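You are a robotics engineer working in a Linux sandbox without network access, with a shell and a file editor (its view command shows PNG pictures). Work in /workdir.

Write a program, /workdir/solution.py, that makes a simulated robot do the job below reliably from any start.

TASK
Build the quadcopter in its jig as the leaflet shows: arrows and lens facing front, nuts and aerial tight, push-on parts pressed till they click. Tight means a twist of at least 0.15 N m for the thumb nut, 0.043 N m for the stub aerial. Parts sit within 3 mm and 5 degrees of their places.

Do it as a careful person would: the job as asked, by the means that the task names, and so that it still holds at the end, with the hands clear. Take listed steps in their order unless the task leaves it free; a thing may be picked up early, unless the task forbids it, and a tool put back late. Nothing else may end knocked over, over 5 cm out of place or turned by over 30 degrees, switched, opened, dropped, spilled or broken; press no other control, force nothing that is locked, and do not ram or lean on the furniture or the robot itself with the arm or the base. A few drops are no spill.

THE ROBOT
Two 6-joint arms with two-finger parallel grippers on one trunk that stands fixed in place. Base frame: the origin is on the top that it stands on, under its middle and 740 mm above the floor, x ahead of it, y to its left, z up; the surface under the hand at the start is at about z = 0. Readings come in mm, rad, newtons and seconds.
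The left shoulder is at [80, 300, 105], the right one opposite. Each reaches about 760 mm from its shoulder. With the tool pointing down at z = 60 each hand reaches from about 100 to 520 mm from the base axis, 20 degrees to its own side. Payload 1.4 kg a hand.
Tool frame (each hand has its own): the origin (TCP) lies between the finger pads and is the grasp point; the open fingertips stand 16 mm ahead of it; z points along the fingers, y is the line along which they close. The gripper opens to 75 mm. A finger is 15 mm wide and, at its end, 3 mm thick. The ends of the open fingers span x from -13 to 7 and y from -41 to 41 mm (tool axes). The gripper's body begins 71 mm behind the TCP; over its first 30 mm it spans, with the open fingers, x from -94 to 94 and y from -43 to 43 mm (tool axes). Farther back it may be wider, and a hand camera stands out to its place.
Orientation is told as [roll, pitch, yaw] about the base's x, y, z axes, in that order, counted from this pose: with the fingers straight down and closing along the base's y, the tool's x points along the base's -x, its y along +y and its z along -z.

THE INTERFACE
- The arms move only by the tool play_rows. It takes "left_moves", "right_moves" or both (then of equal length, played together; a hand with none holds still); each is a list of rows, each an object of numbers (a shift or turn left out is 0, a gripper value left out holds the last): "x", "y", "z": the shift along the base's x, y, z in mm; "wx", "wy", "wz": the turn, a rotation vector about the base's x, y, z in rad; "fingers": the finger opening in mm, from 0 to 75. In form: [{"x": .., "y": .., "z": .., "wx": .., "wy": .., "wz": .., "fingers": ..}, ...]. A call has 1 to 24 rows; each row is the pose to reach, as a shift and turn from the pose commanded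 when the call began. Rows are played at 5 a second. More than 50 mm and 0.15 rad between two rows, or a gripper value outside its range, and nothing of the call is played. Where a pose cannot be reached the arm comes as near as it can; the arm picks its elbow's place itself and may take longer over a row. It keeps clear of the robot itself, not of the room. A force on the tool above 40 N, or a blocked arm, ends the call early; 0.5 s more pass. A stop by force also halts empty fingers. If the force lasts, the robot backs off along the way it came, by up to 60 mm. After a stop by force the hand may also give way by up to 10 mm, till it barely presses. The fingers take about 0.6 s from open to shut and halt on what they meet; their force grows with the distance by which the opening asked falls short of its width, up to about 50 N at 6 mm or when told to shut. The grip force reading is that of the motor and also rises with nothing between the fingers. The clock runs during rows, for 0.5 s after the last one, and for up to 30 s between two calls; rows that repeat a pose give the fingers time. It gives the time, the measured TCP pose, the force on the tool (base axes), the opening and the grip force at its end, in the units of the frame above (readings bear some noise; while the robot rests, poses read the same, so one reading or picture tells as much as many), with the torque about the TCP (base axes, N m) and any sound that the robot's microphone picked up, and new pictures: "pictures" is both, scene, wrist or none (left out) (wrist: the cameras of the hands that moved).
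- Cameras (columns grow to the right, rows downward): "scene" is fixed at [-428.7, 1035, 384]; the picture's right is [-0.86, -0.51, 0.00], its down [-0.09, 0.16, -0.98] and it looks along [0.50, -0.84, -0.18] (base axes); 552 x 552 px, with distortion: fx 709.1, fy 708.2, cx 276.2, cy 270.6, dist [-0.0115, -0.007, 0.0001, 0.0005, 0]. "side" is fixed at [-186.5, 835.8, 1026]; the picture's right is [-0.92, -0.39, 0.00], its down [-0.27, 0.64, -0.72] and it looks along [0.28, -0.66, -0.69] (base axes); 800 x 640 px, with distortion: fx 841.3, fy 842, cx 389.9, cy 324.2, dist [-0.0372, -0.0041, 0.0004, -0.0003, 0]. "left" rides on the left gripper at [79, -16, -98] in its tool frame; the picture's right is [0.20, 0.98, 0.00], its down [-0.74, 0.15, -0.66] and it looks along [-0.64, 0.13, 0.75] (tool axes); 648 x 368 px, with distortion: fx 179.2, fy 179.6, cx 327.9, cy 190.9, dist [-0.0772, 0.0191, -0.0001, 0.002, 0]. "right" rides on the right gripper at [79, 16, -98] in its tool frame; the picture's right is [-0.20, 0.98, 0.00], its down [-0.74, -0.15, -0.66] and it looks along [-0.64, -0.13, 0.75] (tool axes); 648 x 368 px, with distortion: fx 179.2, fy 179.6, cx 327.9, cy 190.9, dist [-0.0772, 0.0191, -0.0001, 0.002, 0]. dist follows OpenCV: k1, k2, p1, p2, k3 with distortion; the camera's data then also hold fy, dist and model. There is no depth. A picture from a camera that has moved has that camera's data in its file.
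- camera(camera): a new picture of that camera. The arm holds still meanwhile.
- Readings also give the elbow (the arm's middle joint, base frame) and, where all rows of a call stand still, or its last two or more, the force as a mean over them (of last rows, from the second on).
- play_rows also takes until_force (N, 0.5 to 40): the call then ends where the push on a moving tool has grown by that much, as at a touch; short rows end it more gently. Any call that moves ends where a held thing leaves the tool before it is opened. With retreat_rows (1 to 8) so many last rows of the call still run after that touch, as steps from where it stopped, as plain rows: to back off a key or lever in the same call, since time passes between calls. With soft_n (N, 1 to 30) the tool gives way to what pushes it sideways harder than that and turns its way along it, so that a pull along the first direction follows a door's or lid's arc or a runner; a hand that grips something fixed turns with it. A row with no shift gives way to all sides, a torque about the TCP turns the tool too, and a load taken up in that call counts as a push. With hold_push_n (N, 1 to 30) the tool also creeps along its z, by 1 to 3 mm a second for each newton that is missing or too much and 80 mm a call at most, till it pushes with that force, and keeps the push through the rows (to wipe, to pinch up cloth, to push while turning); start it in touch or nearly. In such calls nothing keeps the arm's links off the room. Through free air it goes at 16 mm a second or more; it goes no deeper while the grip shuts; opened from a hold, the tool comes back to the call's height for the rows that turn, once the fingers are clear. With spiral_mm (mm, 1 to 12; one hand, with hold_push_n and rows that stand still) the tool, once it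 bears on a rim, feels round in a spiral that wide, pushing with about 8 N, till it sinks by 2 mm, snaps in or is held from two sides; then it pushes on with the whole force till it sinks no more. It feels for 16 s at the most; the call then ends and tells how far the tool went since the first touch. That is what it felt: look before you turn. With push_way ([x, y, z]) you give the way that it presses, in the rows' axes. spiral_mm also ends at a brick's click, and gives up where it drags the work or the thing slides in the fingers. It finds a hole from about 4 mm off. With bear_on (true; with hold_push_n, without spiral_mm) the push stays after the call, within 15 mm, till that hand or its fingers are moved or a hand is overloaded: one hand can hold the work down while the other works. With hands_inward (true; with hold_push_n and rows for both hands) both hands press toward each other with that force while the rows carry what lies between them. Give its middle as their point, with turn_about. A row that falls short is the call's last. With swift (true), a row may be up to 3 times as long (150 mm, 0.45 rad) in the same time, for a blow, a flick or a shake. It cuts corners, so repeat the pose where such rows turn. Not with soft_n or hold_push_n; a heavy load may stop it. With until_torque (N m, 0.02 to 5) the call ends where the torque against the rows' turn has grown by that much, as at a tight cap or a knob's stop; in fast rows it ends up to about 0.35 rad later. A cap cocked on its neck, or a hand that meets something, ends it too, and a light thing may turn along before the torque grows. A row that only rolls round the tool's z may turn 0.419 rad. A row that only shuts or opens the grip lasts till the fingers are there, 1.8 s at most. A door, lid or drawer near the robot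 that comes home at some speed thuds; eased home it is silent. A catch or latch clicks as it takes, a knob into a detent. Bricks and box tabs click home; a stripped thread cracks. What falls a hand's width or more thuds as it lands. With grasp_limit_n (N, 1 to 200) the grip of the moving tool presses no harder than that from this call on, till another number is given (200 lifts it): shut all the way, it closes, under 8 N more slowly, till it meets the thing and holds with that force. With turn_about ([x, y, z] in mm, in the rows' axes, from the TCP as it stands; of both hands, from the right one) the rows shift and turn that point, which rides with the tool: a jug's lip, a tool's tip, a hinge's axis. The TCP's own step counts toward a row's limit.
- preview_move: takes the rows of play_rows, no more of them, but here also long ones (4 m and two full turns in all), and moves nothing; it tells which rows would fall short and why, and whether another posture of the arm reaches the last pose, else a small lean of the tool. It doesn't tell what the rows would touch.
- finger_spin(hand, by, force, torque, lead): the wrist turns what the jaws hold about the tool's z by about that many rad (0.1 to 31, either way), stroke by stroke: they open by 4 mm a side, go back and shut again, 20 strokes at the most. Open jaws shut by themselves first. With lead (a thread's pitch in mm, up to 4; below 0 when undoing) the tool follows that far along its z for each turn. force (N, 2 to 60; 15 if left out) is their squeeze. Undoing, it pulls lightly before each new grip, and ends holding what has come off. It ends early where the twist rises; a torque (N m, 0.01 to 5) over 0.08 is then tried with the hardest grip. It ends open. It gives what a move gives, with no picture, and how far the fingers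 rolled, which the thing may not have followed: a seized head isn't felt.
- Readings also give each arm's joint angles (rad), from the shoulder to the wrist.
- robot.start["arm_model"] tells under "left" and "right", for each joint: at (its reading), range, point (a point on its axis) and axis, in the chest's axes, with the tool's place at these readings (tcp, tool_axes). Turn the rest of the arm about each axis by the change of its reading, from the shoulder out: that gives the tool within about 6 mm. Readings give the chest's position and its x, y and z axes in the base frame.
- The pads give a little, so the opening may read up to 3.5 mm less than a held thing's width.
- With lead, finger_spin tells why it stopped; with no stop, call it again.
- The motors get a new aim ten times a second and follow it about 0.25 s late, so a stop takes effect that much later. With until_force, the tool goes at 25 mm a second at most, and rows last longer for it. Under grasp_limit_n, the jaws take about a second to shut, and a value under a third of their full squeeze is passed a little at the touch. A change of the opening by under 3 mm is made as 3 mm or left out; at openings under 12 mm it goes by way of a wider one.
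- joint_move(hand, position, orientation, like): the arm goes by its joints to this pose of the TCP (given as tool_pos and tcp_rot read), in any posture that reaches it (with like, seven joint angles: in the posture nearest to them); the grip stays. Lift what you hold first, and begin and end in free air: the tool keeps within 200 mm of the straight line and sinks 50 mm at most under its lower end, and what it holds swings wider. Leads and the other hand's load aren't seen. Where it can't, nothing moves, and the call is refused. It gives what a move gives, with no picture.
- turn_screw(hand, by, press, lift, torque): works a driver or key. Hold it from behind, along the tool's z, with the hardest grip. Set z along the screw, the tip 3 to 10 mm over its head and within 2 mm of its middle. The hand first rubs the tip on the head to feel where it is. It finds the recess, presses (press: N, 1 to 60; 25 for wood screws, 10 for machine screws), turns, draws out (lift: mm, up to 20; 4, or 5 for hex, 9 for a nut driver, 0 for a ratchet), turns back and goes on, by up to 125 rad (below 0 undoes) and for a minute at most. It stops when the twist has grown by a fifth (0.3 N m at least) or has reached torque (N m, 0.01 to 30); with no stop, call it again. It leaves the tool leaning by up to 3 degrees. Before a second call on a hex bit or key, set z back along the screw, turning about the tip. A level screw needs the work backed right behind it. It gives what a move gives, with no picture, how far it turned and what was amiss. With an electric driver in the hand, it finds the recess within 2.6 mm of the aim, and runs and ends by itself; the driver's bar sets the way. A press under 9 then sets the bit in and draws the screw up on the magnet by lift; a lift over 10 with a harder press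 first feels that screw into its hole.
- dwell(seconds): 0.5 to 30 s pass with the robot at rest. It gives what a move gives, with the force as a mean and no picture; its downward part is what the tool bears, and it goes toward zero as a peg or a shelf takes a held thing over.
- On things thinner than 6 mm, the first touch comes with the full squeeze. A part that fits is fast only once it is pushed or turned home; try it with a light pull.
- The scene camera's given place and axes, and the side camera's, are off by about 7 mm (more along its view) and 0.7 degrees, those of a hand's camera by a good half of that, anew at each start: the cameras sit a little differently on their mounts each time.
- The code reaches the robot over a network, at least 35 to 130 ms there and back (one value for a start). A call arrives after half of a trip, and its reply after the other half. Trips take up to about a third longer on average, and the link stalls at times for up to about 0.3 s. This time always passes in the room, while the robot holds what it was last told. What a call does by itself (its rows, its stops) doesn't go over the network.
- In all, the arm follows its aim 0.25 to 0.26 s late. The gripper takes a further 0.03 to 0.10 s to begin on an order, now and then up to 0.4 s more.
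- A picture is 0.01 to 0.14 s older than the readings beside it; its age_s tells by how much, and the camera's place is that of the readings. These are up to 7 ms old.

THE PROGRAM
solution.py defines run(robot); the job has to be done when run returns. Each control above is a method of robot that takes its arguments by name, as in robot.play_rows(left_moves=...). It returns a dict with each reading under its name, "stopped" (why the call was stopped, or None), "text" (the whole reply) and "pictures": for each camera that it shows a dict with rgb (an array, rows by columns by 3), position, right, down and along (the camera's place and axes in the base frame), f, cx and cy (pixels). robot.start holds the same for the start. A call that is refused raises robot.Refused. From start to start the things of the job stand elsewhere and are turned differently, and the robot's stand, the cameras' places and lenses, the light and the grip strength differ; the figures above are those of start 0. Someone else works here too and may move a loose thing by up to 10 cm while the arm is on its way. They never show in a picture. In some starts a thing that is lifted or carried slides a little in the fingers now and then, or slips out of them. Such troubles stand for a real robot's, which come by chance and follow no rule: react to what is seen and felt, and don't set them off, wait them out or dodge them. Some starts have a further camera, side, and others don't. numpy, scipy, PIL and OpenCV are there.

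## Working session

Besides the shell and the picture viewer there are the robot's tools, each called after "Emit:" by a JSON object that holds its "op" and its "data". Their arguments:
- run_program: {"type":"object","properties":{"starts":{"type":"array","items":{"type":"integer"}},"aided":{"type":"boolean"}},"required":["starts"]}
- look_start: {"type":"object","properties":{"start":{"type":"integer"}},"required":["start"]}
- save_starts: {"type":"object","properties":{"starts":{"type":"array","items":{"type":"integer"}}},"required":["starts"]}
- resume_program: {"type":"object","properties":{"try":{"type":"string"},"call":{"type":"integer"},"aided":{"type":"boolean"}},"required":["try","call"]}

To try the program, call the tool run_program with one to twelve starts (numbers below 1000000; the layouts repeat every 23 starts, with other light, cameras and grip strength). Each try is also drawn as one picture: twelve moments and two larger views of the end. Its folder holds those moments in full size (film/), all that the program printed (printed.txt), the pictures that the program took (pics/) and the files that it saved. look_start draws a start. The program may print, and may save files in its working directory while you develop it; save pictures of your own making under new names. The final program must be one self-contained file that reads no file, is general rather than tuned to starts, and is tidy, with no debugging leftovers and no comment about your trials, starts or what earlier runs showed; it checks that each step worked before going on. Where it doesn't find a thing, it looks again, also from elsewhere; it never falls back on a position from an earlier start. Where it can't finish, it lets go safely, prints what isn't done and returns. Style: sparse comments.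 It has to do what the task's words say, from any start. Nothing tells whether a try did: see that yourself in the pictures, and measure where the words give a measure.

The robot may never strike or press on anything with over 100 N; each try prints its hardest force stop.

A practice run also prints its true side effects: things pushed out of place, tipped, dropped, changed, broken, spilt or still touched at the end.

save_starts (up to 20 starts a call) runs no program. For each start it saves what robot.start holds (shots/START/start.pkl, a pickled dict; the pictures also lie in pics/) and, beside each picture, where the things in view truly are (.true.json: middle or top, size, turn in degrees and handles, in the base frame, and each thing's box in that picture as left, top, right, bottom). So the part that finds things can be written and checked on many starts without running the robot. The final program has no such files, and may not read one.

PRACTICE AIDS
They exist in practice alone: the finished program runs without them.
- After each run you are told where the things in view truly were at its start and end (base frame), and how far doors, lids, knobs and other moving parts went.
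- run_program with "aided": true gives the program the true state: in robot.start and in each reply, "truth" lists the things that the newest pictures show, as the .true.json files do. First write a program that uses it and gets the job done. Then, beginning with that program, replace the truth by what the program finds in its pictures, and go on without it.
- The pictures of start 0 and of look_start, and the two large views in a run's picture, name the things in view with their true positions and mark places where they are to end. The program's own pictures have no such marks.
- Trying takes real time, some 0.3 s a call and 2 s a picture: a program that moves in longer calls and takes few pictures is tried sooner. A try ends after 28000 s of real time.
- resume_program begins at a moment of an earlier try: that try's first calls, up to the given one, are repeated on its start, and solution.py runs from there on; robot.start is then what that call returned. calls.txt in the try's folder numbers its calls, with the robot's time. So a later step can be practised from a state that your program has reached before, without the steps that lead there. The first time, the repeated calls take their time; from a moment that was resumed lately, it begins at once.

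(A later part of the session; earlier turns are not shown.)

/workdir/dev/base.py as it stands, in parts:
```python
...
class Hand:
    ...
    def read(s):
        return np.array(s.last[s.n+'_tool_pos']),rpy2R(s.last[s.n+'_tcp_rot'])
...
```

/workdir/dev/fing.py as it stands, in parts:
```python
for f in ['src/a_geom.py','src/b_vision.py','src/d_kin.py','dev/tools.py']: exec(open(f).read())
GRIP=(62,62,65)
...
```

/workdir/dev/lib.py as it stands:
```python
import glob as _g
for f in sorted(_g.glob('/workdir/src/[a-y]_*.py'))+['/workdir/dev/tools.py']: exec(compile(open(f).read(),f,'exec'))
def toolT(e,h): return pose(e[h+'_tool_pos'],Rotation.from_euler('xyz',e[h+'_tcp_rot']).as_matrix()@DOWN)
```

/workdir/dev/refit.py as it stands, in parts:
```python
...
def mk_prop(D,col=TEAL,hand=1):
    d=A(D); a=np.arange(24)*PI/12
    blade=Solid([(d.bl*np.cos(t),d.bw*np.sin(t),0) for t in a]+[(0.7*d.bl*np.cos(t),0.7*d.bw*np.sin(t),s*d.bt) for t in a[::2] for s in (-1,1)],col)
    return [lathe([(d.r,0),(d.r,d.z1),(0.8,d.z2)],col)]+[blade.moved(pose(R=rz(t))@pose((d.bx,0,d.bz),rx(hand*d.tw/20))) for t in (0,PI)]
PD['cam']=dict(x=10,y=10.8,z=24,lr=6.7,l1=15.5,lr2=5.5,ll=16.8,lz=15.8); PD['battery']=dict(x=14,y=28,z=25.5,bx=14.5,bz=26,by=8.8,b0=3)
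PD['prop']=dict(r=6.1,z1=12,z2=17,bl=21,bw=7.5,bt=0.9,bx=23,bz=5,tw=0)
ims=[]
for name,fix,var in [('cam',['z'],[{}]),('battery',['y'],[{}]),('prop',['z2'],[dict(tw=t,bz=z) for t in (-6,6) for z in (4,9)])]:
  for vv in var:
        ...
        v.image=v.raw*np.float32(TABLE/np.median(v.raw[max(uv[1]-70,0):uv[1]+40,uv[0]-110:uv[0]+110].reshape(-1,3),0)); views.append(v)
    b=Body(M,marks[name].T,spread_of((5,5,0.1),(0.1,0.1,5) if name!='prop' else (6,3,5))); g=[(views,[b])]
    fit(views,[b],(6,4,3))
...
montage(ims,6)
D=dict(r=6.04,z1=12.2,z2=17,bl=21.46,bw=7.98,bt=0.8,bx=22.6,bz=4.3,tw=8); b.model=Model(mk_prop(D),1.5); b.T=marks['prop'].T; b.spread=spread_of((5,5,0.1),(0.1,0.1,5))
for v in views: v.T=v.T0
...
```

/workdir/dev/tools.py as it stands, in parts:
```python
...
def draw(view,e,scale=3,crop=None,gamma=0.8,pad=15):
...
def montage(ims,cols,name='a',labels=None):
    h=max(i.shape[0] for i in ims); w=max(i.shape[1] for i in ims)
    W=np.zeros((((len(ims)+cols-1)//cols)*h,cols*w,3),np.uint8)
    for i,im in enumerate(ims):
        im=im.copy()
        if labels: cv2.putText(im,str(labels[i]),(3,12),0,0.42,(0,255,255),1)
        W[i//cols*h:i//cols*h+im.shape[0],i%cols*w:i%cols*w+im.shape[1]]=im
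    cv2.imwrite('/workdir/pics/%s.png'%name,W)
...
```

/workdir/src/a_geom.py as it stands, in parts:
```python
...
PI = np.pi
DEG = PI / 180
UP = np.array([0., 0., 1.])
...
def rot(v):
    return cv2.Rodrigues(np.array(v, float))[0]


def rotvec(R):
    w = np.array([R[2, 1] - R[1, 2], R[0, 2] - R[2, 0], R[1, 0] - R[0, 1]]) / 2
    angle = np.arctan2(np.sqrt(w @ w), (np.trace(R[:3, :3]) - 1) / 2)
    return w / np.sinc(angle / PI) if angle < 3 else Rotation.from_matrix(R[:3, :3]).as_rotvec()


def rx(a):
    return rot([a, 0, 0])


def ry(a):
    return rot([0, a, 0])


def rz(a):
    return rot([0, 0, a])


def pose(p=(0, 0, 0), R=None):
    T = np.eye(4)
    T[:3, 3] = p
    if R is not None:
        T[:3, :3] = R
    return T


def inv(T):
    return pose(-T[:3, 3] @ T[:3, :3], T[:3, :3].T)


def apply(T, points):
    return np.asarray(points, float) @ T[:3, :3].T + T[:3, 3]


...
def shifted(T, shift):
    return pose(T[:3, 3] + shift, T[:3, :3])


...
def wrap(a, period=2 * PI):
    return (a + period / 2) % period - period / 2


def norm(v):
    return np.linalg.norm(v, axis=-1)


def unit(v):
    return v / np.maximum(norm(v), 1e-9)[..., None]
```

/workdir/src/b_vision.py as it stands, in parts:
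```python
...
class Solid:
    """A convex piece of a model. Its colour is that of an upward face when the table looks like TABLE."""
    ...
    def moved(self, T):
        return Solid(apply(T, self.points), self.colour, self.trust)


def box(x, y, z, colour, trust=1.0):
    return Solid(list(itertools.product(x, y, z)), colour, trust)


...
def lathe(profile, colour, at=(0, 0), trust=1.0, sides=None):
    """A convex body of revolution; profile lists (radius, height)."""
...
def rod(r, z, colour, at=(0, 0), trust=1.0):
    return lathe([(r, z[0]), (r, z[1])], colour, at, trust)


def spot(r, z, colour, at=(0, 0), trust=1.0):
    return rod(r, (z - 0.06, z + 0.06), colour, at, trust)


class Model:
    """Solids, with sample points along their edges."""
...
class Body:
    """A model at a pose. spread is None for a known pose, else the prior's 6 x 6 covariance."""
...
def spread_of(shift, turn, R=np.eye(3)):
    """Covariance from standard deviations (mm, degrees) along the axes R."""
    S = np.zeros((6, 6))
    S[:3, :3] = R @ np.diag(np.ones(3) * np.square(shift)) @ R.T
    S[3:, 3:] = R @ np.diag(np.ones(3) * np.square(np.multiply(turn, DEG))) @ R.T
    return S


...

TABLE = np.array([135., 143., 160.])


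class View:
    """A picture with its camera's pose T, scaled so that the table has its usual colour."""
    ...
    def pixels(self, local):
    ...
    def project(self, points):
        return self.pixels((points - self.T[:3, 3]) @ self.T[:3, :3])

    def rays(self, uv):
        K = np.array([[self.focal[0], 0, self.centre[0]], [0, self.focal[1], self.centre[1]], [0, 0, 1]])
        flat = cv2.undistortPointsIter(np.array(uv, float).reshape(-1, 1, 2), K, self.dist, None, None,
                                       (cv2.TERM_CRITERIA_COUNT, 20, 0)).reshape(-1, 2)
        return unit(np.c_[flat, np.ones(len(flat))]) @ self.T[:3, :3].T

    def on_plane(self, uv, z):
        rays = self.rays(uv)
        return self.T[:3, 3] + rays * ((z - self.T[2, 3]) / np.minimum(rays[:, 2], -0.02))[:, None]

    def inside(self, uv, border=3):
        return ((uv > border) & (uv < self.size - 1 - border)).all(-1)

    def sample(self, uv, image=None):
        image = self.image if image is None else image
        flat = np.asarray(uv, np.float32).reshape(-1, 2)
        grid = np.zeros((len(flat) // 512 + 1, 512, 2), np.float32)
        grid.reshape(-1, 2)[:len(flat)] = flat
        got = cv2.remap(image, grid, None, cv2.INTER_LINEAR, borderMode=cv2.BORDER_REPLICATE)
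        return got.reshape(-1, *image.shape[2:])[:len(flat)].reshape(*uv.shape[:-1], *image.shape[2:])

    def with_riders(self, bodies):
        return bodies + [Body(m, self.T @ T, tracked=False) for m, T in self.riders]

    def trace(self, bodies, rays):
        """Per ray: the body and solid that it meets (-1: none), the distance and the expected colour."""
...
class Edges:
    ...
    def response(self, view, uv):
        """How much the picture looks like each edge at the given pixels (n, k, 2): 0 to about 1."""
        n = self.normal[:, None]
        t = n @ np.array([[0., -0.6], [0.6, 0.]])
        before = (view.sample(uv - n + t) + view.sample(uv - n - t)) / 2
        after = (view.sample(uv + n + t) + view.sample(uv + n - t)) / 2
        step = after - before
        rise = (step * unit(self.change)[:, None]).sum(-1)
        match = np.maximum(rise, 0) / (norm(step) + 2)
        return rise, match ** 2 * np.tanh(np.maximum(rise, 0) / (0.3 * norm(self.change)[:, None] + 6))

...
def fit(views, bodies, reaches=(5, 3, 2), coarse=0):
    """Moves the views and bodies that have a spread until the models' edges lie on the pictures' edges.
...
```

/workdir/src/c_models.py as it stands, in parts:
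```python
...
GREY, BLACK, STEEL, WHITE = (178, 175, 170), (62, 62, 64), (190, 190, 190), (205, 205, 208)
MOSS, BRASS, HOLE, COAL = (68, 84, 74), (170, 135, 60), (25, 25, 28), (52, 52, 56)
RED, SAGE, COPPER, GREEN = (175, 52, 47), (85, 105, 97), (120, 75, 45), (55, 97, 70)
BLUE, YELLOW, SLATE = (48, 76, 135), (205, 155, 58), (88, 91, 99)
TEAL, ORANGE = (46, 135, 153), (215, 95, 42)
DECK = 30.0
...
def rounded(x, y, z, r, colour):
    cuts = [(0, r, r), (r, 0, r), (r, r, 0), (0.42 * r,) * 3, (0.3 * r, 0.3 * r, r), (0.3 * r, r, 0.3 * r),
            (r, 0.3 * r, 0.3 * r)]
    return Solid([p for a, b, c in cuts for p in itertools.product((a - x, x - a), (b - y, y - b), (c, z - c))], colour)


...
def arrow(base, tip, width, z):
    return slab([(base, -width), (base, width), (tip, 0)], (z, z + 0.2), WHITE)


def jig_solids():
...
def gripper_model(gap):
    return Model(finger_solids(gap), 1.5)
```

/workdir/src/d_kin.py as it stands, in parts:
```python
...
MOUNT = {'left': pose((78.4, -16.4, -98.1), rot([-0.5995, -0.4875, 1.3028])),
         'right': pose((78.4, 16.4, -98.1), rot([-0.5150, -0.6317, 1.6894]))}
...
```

View /workdir/pics/a.png

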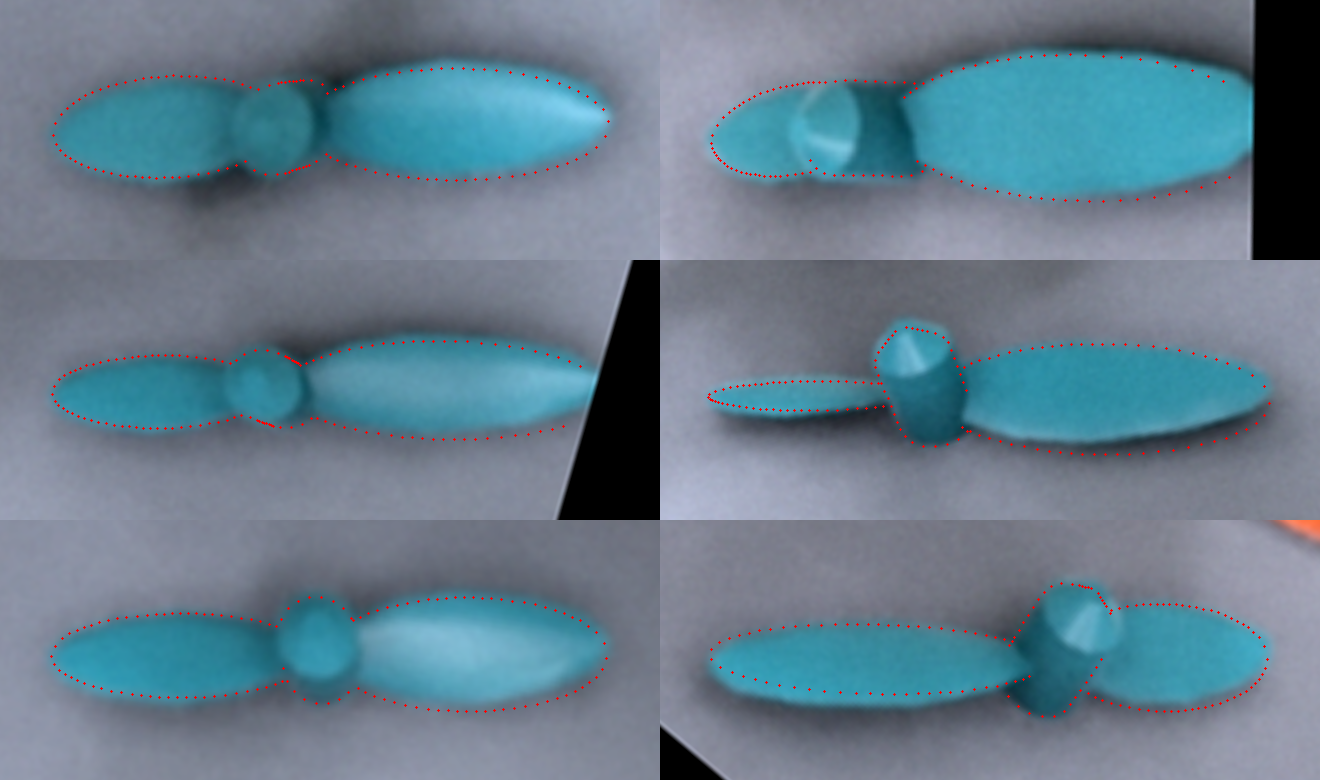

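```bash
cd /workdir; python3 - <<'E'
s=open('src/b_vision.py').read()
s=s.replace("TABLE = np.array([135., 143., 160.])\n","TABLE = np.array([135., 143., 160.])\nUNSHADE = np.eye(3) - 0.65 * np.outer(unit(TABLE), unit(TABLE))\n")
s=s.replace("""        step = after - before
        rise = (step * unit(self.change)[:, None]).sum(-1)
        match = np.maximum(rise, 0) / (norm(step) + 2)
        return rise, match ** 2 * np.tanh(np.maximum(rise, 0) / (0.3 * norm(self.change)[:, None] + 6))""","""        step, change = (after - before) @ UNSHADE, self.change @ UNSHADE
        rise = (step * unit(change)[:, None]).sum(-1)
        match = np.maximum(rise, 0) / (norm(step) + 1)
        return rise, match ** 2 * np.tanh(np.maximum(rise, 0) / (0.3 * norm(change)[:, None] + 2.5))""")
open('src/b_vision.py','w').write(s)
s=open('dev/refit.py').read()
s=s.replace("[dict(tw=t,bz=z) for t in (-6,6) for z in (4,9)]","[dict(tw=t,bz=z,z1=13.5,bw=7.2) for t in (5,) for z in (6,4)]").replace("else (6,3,5)","else (.1,.1,5)")
s=s.replace("D=dict(r=6.04,z1=12.2,z2=17,bl=21.46,bw=7.98,bt=0.8,bx=22.6,bz=4.3,tw=8); ","").replace("[(d.r,0),(d.r,d.z1),(0.8,d.z2)]","[(d.r,0),(d.r1,d.z1),(0.8,d.z2)]").replace("dict(r=6.1,z1","dict(r=6.1,r1=5.8,z1")
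open('dev/refit.py','w').write(s)
E
python3 dev/refit.py | tail -8 && echo ok
```

```text
x=9.90, y=10.96, lr=6.75(0.2), l1=16.65(0.2), lr2=5.28(1.5), ll=17.10(0.3), lz=15.15(0.3)
cam 0.61 [149.74 113.65   0.03] [ 0.    0.01 57.3 ]
x=14.37, z=25.52(0.3), bx=14.61, bz=25.44(0.3), by=8.82, b0=5.64(0.6)
battery 0.63 [482.   199.07  -0.04] [-0.03  0.08 57.3 ]
r=5.86(0.2), r1=6.03, z1=13.26(0.3), bl=21.28(0.3), bw=7.52, bt=0.96(2.0), bx=22.69(0.2), bz=4.86(0.3), tw=5.89(0.3)
prop 0.71 [ 466.86 -351.34   -0.03] [ 0.05 -0.   57.3 ]
r=6.07(0.2), r1=5.95(0.2), z1=12.70(0.5), bl=21.18(0.3), bw=7.55, bt=0.74(0.6), bx=22.73(0.2), bz=4.38(0.3), tw=5.91(0.3)
prop 0.70 [ 466.83 -351.33    0.01] [ 0.02  0.01 57.3 ]
ok
```

```bash
cd /workdir; cat >> src/c_models.py <<'E'


def arm_solids():
    wires = [box((-50, -11), (y - 0.8, y + 0.8), (4.2, 5.2), colour, 0.4) for y, colour in ((2, YELLOW), (-2, RED))]
    return [box((-89.2, -8), (-8.1, 8.1), (0, 4.2), SAGE), rod(12.4, (0, 4.21), SAGE), rod(10, (4.2, 8.5), COPPER),
            lathe([(11.7, 8.5), (11.7, 18.6), (7.7, 20.8)], COAL), rod(1.66, (20.8, 27.8), STEEL),
            spot(2.94, 4.2, HOLE, (-65.05, 0)), spot(2.37, 4.2, HOLE, (-83.44, 0))] + wires


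def board_solids():
    solids = [box((-43, 43), (-43, 43), (0, 2.5), GREEN), box((-13.5, 13.5), (-13.5, 13.5), (2.5, 13.2), (150, 150, 153)),
              arrow(-30.3, -41.9, 5.4, 2.5), box((32, 41), (-9.1, 9.1), (2.5, 4), YELLOW)]
    for s in (-1, 1):
        solids += [rod(1.66, (13.2, 18.8), BRASS, (0, 10 * s))] + [spot(3, 2.5, HOLE, (x, 34 * s)) for x in (-34, 34)]
        solids += [box((x - 3.07, x + 3.07), (29.4 * s, 37.4 * s), (2.5, 3), COAL) for x in (-12, 0, 12)]
    return solids


def controller_solids():
    return [box((-16, 16), (-16, 16), (0, 8.55), BLUE), arrow(-0.3, -12.2, 5.6, 8.55),
            box((6.1, 13.85), (-5.9, 5.9), (8.55, 9.4), COAL)] + [spot(2.2, 8.55, HOLE, (0, y)) for y in (-10, 10)]


def propeller_solids(colour, twist):
    a = np.arange(24) * PI / 12
    outline = np.c_[21.2 * np.cos(a), 7.55 * np.sin(a), 0 * a]
    blade = Solid(np.vstack([outline, 0.7 * outline[::2] + 0.8 * UP, 0.7 * outline[::2] - 0.8 * UP]), colour)
    return [lathe([(6, 0), (6, 13), (0.8, 17)], colour)] + [
        blade.moved(pose(R=rz(turn)) @ pose((22.7, 0, 4.6), rx(twist))) for turn in (0, PI)]


class Kind:
    """A kind of part. fold counts the turns about z after which it looks the same; 0 is for round things."""

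    def __init__(self, name, solids, keys, fold=1, count=1, lies=False):
        self.name, self.model, self.keys, self.fold, self.count = name, Model(solids, 1.5), keys, fold, count
        hulls = [ConvexHull(s.points) for s in solids]
        self.middle = np.average(self.model.centres, 0, [h.volume for h in hulls])
        self.radius = norm(self.model.corners - self.middle).max()
        self.rests = self.stable_poses()
        self.usual = [k for k, T in enumerate(self.rests) if k == 0 or lies and abs(T[2, 2]) < 0.5]

    def stable_poses(self):
        """The ways it can lie on a table, upright first, with its middle over the origin."""
        hull, ups = ConvexHull(self.model.corners), [UP]
        heights = -hull.equations @ np.r_[self.middle, 1]
        for k in np.argsort(heights):
            up = -hull.equations[k, :3]
            if (hull.equations @ np.r_[self.middle - up * heights[k], 1]).max() < 1e-3:
                up = up if self.fold else np.array([np.hypot(*up[:2]), 0, up[2]])
                twins = [up, up * [-1, -1, 1]] if self.fold == 2 else [up]
                if max(u @ t for u in ups for t in twins) < 0.85:
                    ups.append(up)
        poses = []
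        for up in ups:
            R = rot(unit(np.cross(up, UP) + [0, 1e-7, 0]) * np.arccos(np.clip(up[2], -1, 1)))
            poses.append(pose([*(-R @ self.middle)[:2], -(self.model.corners @ R[2]).min()], R))
        return poses


JIG = Kind('jig', jig_solids(), [YELLOW])
ARM = Kind('motor arm', arm_solids(), [COAL], count=4)
BOARD = Kind('power board', board_solids(), [GREEN])
NUT = Kind('thumb nut', [rod(6.7, (0, 9.5), RED), rod(12.5, (9.5, 19), RED), spot(2.5, 19, HOLE), spot(2.5, 0.06, HOLE)],
           [RED], 0, 4)
CONTROLLER = Kind('flight controller', controller_solids(), [BLUE])
DOME = Kind('dome cover', [lathe([(27.5, 0), (27.5, 25.6), (24, 33.9), (14, 38.5), (4, 40)], YELLOW)], [YELLOW], 0)
BATTERY = Kind('battery', [rounded(14.35, 28, 25.5, 2.5, SLATE), box((-14.6, 14.6), (-8.8, 8.8), (5, 25.7), YELLOW)],
               [YELLOW], 2)
NOSE = Kind('nose camera', [rounded(9.9, 10.95, 24, 1.5, WHITE),
                            rod(6.75, (9.9, 16.9), COAL).moved(pose((0, 0, 15.2), ry(-PI / 2)))], [WHITE])
PUCK = Kind('positioning puck', [rod(8.65, (0, 12.2), COAL), rod(6.6, (12.2, 24), COAL),
                                 lathe([(12.1, 24), (12.9, 25), (12.9, 32), (10.9, 34)], WHITE)], [WHITE], 0, lies=True)
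AERIAL = Kind('stub aerial', [rod(7.14, (0, 9.2), BRASS), lathe([(6.92, 9.2), (6.12, 40.5), (4.3, 42)], COAL),
                              spot(3.1, 0.05, HOLE)], [COAL], 0, lies=True)
TEAL_PROP = Kind('teal propeller', propeller_solids(TEAL, 0.3), [TEAL], 2, 2)
ORANGE_PROP = Kind('orange propeller', propeller_solids(ORANGE, -0.3), [ORANGE], 2, 2)
KINDS = [BOARD, DOME, BATTERY, TEAL_PROP, ORANGE_PROP, CONTROLLER, NUT, ARM, PUCK, NOSE, AERIAL]
E
cat > src/f_find.py <<'E'


# ---------------------------------------------------------------- finding things in a picture

def tones(rgb):
    """Brightness and two colour ratios, on a logarithmic scale."""
    log = np.log(np.maximum(rgb, 0) + 12)
    return np.stack([log.mean(-1), log[..., 0] - log[..., 1], log[..., 2] - log[..., 1]], -1)


def likeness(seen, wanted, slack=0.33):
    """How well (0 to 1) tones match, allowing for shade and sheen."""
    d, depth = seen - wanted, norm(wanted[..., 1:])
    way = unit(wanted[..., 1:] + 1e-6)
    along, across = (d[..., 1:] * way).sum(-1), d[..., 1] * way[..., 1] - d[..., 2] * way[..., 0]
    return np.exp(-0.5 * ((d[..., 0] / slack) ** 2 + (along / (0.05 + 0.3 * depth)) ** 2
                          + (across / (0.05 + 0.13 * depth)) ** 2))


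def grid(lo, hi, step):
    return np.stack(np.meshgrid(np.arange(lo[0], hi[0], step), np.arange(lo[1], hi[1], step)), -1)


def even_out(view, on_table, otherwise=None):
    """Scales the picture so that the table has its usual colour everywhere; on_table marks every fourth pixel."""
    small = cv2.resize(view.raw, on_table.shape[::-1], interpolation=cv2.INTER_AREA)
    tone = tones(small)
    view.table_colour = np.median(small[on_table], 0) if on_table.sum() > 150 or otherwise is None else otherwise
    d = tone - tones(view.table_colour)
    plain = on_table & (norm(d[..., 1:]) < 0.06) & (abs(d[..., 0]) < 0.6)
    shade = cv2.medianBlur(np.uint8(128 + 200 * np.where(plain, d[..., 0], 0)), 25)
    light = np.exp(cv2.resize(cv2.blur(np.float32(shade), (9, 9)), tuple(view.size)) / 200 - 0.64)
    view.image = np.float32(view.raw * (TABLE / view.table_colour) / light[..., None])
    view.tones = np.float32(tones(cv2.GaussianBlur(view.image, (0, 0), 0.7)))
    d = view.tones - tones(TABLE)
    view.bare = np.float32(np.exp(-0.5 * ((d[..., 0] / np.where(d[..., 0] > 0, 0.14, 0.2)) ** 2
                                          + (norm(d[..., 1:]) / 0.04) ** 2)))


def blots(view, colour, mask):
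    """Patches of a colour within the mask: middle and area in pixels."""
    like = np.maximum(likeness(view.tones, tones(np.multiply(colour, 0.68))), likeness(view.tones, tones(np.array(colour))))
    found = np.uint8((like * (1 - view.bare) > 0.45) & mask)
    found = cv2.morphologyEx(found, cv2.MORPH_CLOSE, np.ones((3, 3)))
    _, _, stats, middles = cv2.connectedComponentsWithStats(found)
    return [(m, a) for m, a in zip(middles[1:], stats[1:, cv2.CC_STAT_AREA]) if a >= 12]


class Look:
    """What a body would look like in a view, on a thinned-out set of pixels."""

    def __init__(self, view, body, pixels=500, others=()):
        uv = view.project(apply(body.T, body.model.corners))
        lo, hi = np.clip(uv.min(0) - 3, -60, view.size), np.clip(uv.max(0) + 4, 1, view.size + 60)
        step = max(1.0, np.sqrt(np.prod(np.maximum(hi - lo, 1)) / pixels))
        uv = grid(lo, np.maximum(hi, lo + 1), step)
        which, solid, depth, colour = view.trace([body, *others], view.rays(uv))
        own = (which == 0).reshape(uv.shape[:2])
        self.around = uv[(cv2.dilate(np.uint8(own), np.ones((3, 3))) > 0) & (which < 0).reshape(own.shape)]
        self.uv, self.wanted, self.solid = uv[own], tones(colour[which == 0]), solid[which == 0]
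        self.area = (step * depth[which == 0].mean() / view.focal[0]) ** 2 if own.any() else 0.0

    def scores(self, view, shifts):
        """Per shift and pixel: 1 where the picture shows the body, below 0 where it shows bare table."""
        uv = self.uv + shifts[:, None]
        like, bare = likeness(view.sample(uv, view.tones), self.wanted), view.sample(uv, view.bare)
        return (like * (1 - bare) - (1 - like) * (0.1 + 0.6 * bare)) * view.inside(uv, 0)


def resting(kind, rest, at, turn):
    return pose([at[0], at[1], 0], rz(turn)) @ kind.rests[rest]


def guesses(view, kind, rest, colour, middle, reach):
    """Poses in which a part would account for a patch of colour, the likeliest first."""
    T = kind.rests[rest]
    own = np.flatnonzero((kind.model.colours == colour).all(1))
    key = apply(T, kind.model.centres[own].mean(0))
    at = view.on_plane(middle, key[2])[0]
    span = 2 * PI / (kind.fold or 1) if rest == 0 else 2 * PI
    turns = [0] if not kind.fold and abs(T[2, 2]) > 0.9 else np.arange(0, span - 0.01, 5 * DEG if kind.radius > 40 else 15 * DEG)
    shifts = grid((-reach, -reach), (reach + 0.1, reach + 0.1), reach / 3).reshape(-1, 2)
    found = []
    for turn in turns:
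        body = Body(kind.model, resting(kind, rest, at - rz(turn) @ key, turn))
        look = Look(view, body)
        if len(look.uv) > 5:
            total = look.scores(view, shifts).sum(1) * look.area
            found.append((total.max(), turn, shifted(body.T, view.on_plane(middle + shifts[total.argmax()], key[2])[0] - at)))
    kept = []
    for total, turn, T in sorted(found, key=lambda f: -f[0]):
        if total > 0.8 * max(f[0] for f in found) and all(abs(wrap(turn - t, span)) > 0.7 for t, _ in kept):
            kept.append((turn, T))
    return [T for _, T in kept[:4]]


def judge(view, body, others=()):
    """Leaves in the body the share of its area that looks right (match) and that area in square mm (merit)."""
    look = Look(view, body, 2500, view.with_riders(list(others)))
    scores = look.scores(view, np.zeros((1, 2)))[0]
    body.match = scores.mean() if len(scores) > 5 else 0.0
    body.merit = scores.sum() * look.area * (0.3 + body.support)


def find_jig(view, mask):
    """The jig in a view whose pose is only roughly known, or None."""
    best = None
    for middle, area in blots(view, YELLOW, mask):
        at = view.on_plane(middle, DECK)[0]
        if not 40 < area * (norm(at - view.T[:3, 3]) / view.focal[0]) ** 2 < 1500:
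            continue
        for T in guesses(view, JIG, 0, YELLOW, middle, 9):
            rough = Body(JIG.model, T)
            judge(view, rough)
            for farther in (0, -0.07, 0.07) if rough.match > 0.1 else ():
                body = Body(JIG.model, shifted(T, farther * (at - view.T[:3, 3])), spread_of(15, 4))
                fit([view], [body], (10, 7, 5, 4, 3, 2))
                if body.extent > 500 and body.support > (best.support if best else 0.45):
                    best = body
    return best
E
cat > /tmp/q.py <<'E'
exec(open('dev/lib.py').read())
for k in KINDS: print(k.name,k.middle,[(T[2,:3].round(2).tolist()) for T in k.rests],k.usual)
ims=[]
for s in range(4):
    L=pickle.load(open(f'runs/007_start{s}/log.pkl','rb'))
    for i,e in enumerate(L):
        if i not in (8,17): continue
        h=e['hand']; v=View(e['pic']); v.riders=[(gripper_model(75),inv(MOUNT[h]))]
        g=grid((1.5,1.5),v.size,4); P=v.on_plane(g,0); on=(v.trace(v.with_riders([]),v.rays(g))[0]<0)&(P[:,0]>80)&(P[:,0]<480)&(abs(P[:,1])<330)
        t=time.time(); even_out(v,on.reshape(g.shape[:2])); t1=time.time()-t
        b=find_jig(v,cv2.resize(np.uint8(on.reshape(g.shape[:2])),tuple(v.size))>0)
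        print(s,h,v.table_colour,'%.2f %.2f'%(t1,time.time()-t),b and (b.T[:3,3],rotvec(b.T)/DEG,round(b.support,2),round(b.extent)))
        ims.append(draw(v,fit([v],[b],(2,))[0] if b else None,1,crop=(100,0,548,260)))
montage(ims,3)
E
python3 /tmp/q.py && echo ok
```

```text
power board [ 0.32 -0.    3.25] [[0.0, 0.0, 1.0], [-0.35, 0.0, -0.94], [0.37, 0.0, -0.93]] [0]
dome cover [ 0.  0. 20.] [[0.0, 0.0, 1.0], [-0.0, 0.0, -1.0], [1.0, 0.0, 0.0]] [0]
battery [ 0.    0.   13.29] [[0.0, 0.0, 1.0], [-0.0, 0.0, -1.0], [-1.0, 0.0, 0.0], [-0.0, 1.0, -0.0]] [0]
teal propeller [0.   0.   6.89] [[0.0, 0.0, 1.0], [-0.01, 0.99, -0.14], [-0.1, 0.6, -0.79], [-0.0, 0.0, -1.0]] [0]
orange propeller [-0.    0.    6.89] [[0.0, 0.0, 1.0], [0.01, 0.99, -0.14], [-0.1, 0.6, -0.79], [-0.0, 0.0, -1.0]] [0]
flight controller [0.08 0.   4.32] [[0.0, 0.0, 1.0], [0.04, 0.0, -1.0], [-1.0, 0.0, 0.0], [-0.0, 1.0, -0.0], [-0.0, -1.0, -0.0], [1.0, 0.0, 0.0]] [0]
thumb nut [ 0.    0.   12.13] [[0.0, 0.0, 1.0], [-0.0, 0.0, -1.0], [0.85, 0.0, 0.52]] [0]
motor arm [-19.34   0.     7.08] [[0.0, 0.0, 1.0], [0.05, 1.0, -0.05], [0.05, -1.0, -0.05], [0.15, 0.66, -0.74], [0.15, -0.66, -0.74], [0.26, 0.0, -0.97]] [0]
positioning puck [ 0.    0.   20.26] [[0.0, 0.0, 1.0], [0.99, 0.0, 0.17], [-0.0, 0.0, -1.0], [0.71, 0.0, -0.71]] [0, 1]
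nose camera [-1.19  0.   12.29] [[0.0, 0.0, 1.0], [-0.0, -1.0, -0.0], [-0.0, 1.0, -0.0], [-1.0, 0.0, 0.0], [-0.0, 0.0, -1.0], [0.73, 0.0, 0.68], [1.0, 0.0, 0.0]] [0]
stub aerial [ 0.    0.   20.24] [[0.0, 0.0, 1.0], [1.0, 0.0, -0.03], [-0.0, 0.0, -1.0]] [0, 1]
0 left [160.56 165.75 172.38] 0.04 0.06 None
0 right [118.38 120.56 123.38] 0.03 0.88 None
1 left [143.5  159.62 171.81] 0.03 0.05 None
1 right [135.88 141.   145.06] 0.03 0.05 None
2 left [161.56 168.62 169.44] 0.02 0.04 None
2 right [118.84 123.78 122.62] 0.02 0.25 None
3 left [137.47 136.47 132.97] 0.02 0.23 None
3 right [95.44 97.88 96.5 ] 0.02 0.25 None
ok
```

View /workdir/pics/a.png

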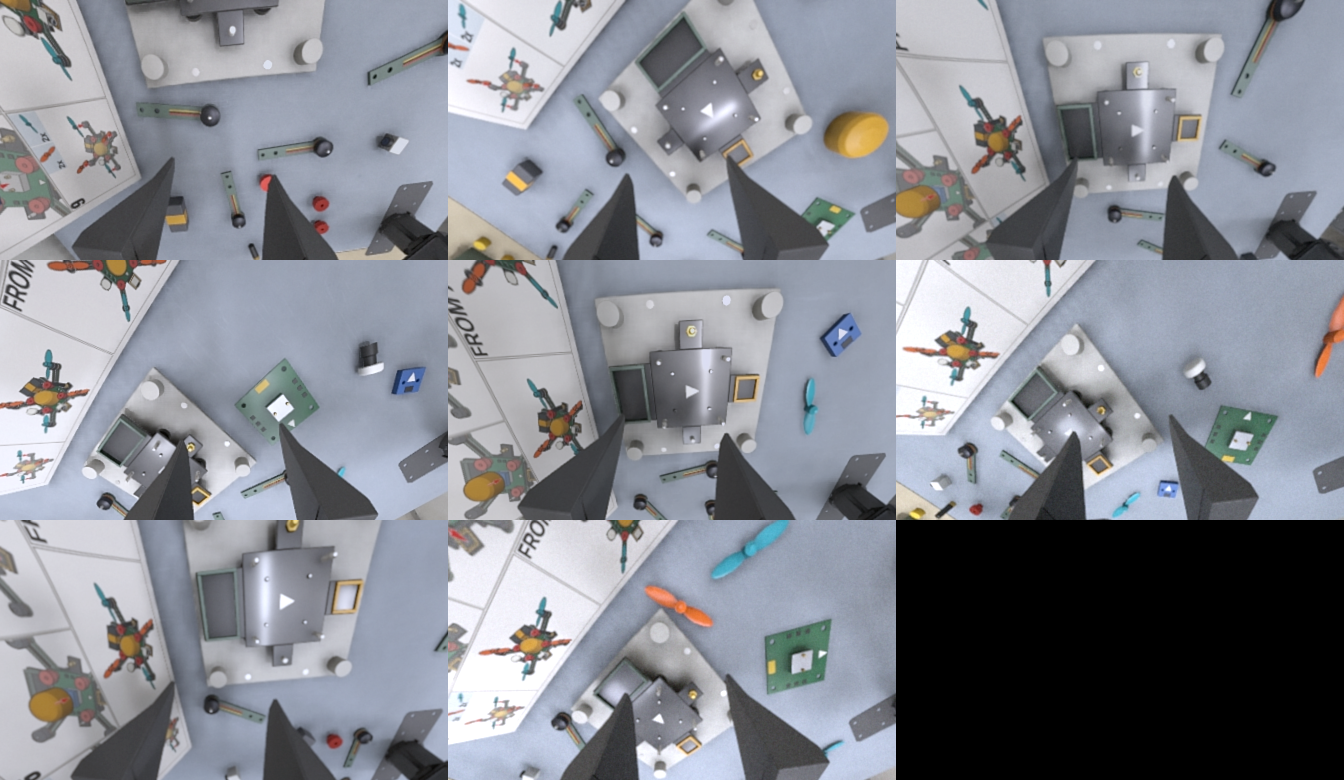

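```bash
cd /workdir; python3 - <<'E'
s=open('src/f_find.py').read()
s=s.replace("""    like = np.maximum(likeness(view.tones, tones(np.multiply(colour, 0.68))), likeness(view.tones, tones(np.array(colour))))
""","""    colour = np.array(colour, float)
    like = np.max([likeness(view.tones, np.float32(tones(c))) for c in (colour, 0.68 * colour, 0.6 * colour + 0.3 * colour.mean())], 0)
""")
open('src/f_find.py','w').write(s)
E
cat >> /tmp/q.py <<'E'
E
sed -i 's/^        b=find_jig\(.*\)/        m=cv2.resize(np.uint8(on.reshape(g.shape[:2])),tuple(v.size))>0; print([(x.round().tolist(),int(a)) for x,a in blots(v,YELLOW,m)]); b=find_jig(v,m)/; /^for k in KINDS/d' /tmp/q.py; python3 /tmp/q.py
```

```text
[([517.0, 56.0], 19)]
0 left [160.56 165.75 172.38] 0.03 0.29 None
[([410.0, 74.0], 82), ([511.0, 135.0], 1975), ([393.0, 150.0], 108), ([487.0, 209.0], 46)]
0 right [118.38 120.56 123.38] 0.03 1.59 (array([380.24, -82.94,  -3.68]), array([ 1.5 ,  0.68, -2.37]), np.float64(0.77), 2225)
[([391.0, 126.0], 156)]
1 left [143.5  159.62 171.81] 0.03 0.78 (array([387.37,  61.11,  -1.07]), array([-1.9 , -2.67, -1.71]), np.float64(0.64), 2307)
[([361.0, 126.0], 76), ([291.0, 186.0], 27), ([294.0, 229.0], 15)]
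1 right [135.88 141.   145.06] 0.03 1.63 (array([370.07, 102.49,  16.1 ]), array([ 4.98, -2.48,  3.14]), np.float64(0.7), 1537)
[([341.0, 72.0], 15), ([397.0, 126.0], 199)]
2 left [161.56 168.62 169.44] 0.03 0.69 (array([387.13,  59.92,   4.67]), array([-1.64, -0.76, -0.65]), np.float64(0.68), 2356)
[([305.0, 150.0], 38), ([303.0, 203.0], 100), ([432.0, 198.0], 45)]
2 right [118.84 123.78 122.62] 0.02 1.56 (array([392.73,  54.11, -11.07]), array([-0.88,  1.77, -3.63]), np.float64(0.64), 1926)
[([392.0, 4.0], 114), ([448.0, 72.0], 222)]
3 left [137.47 136.47 132.97] 0.02 0.51 None
[([597.0, 25.0], 3258), ([423.0, 147.0], 83), ([344.0, 173.0], 44), ([344.0, 219.0], 31)]
3 right [95.44 97.88 96.5 ] 0.02 1.52 (array([337.92,  37.62,   7.52]), array([ 3.11, -3.19,  1.15]), np.float64(0.67), 1546)
```

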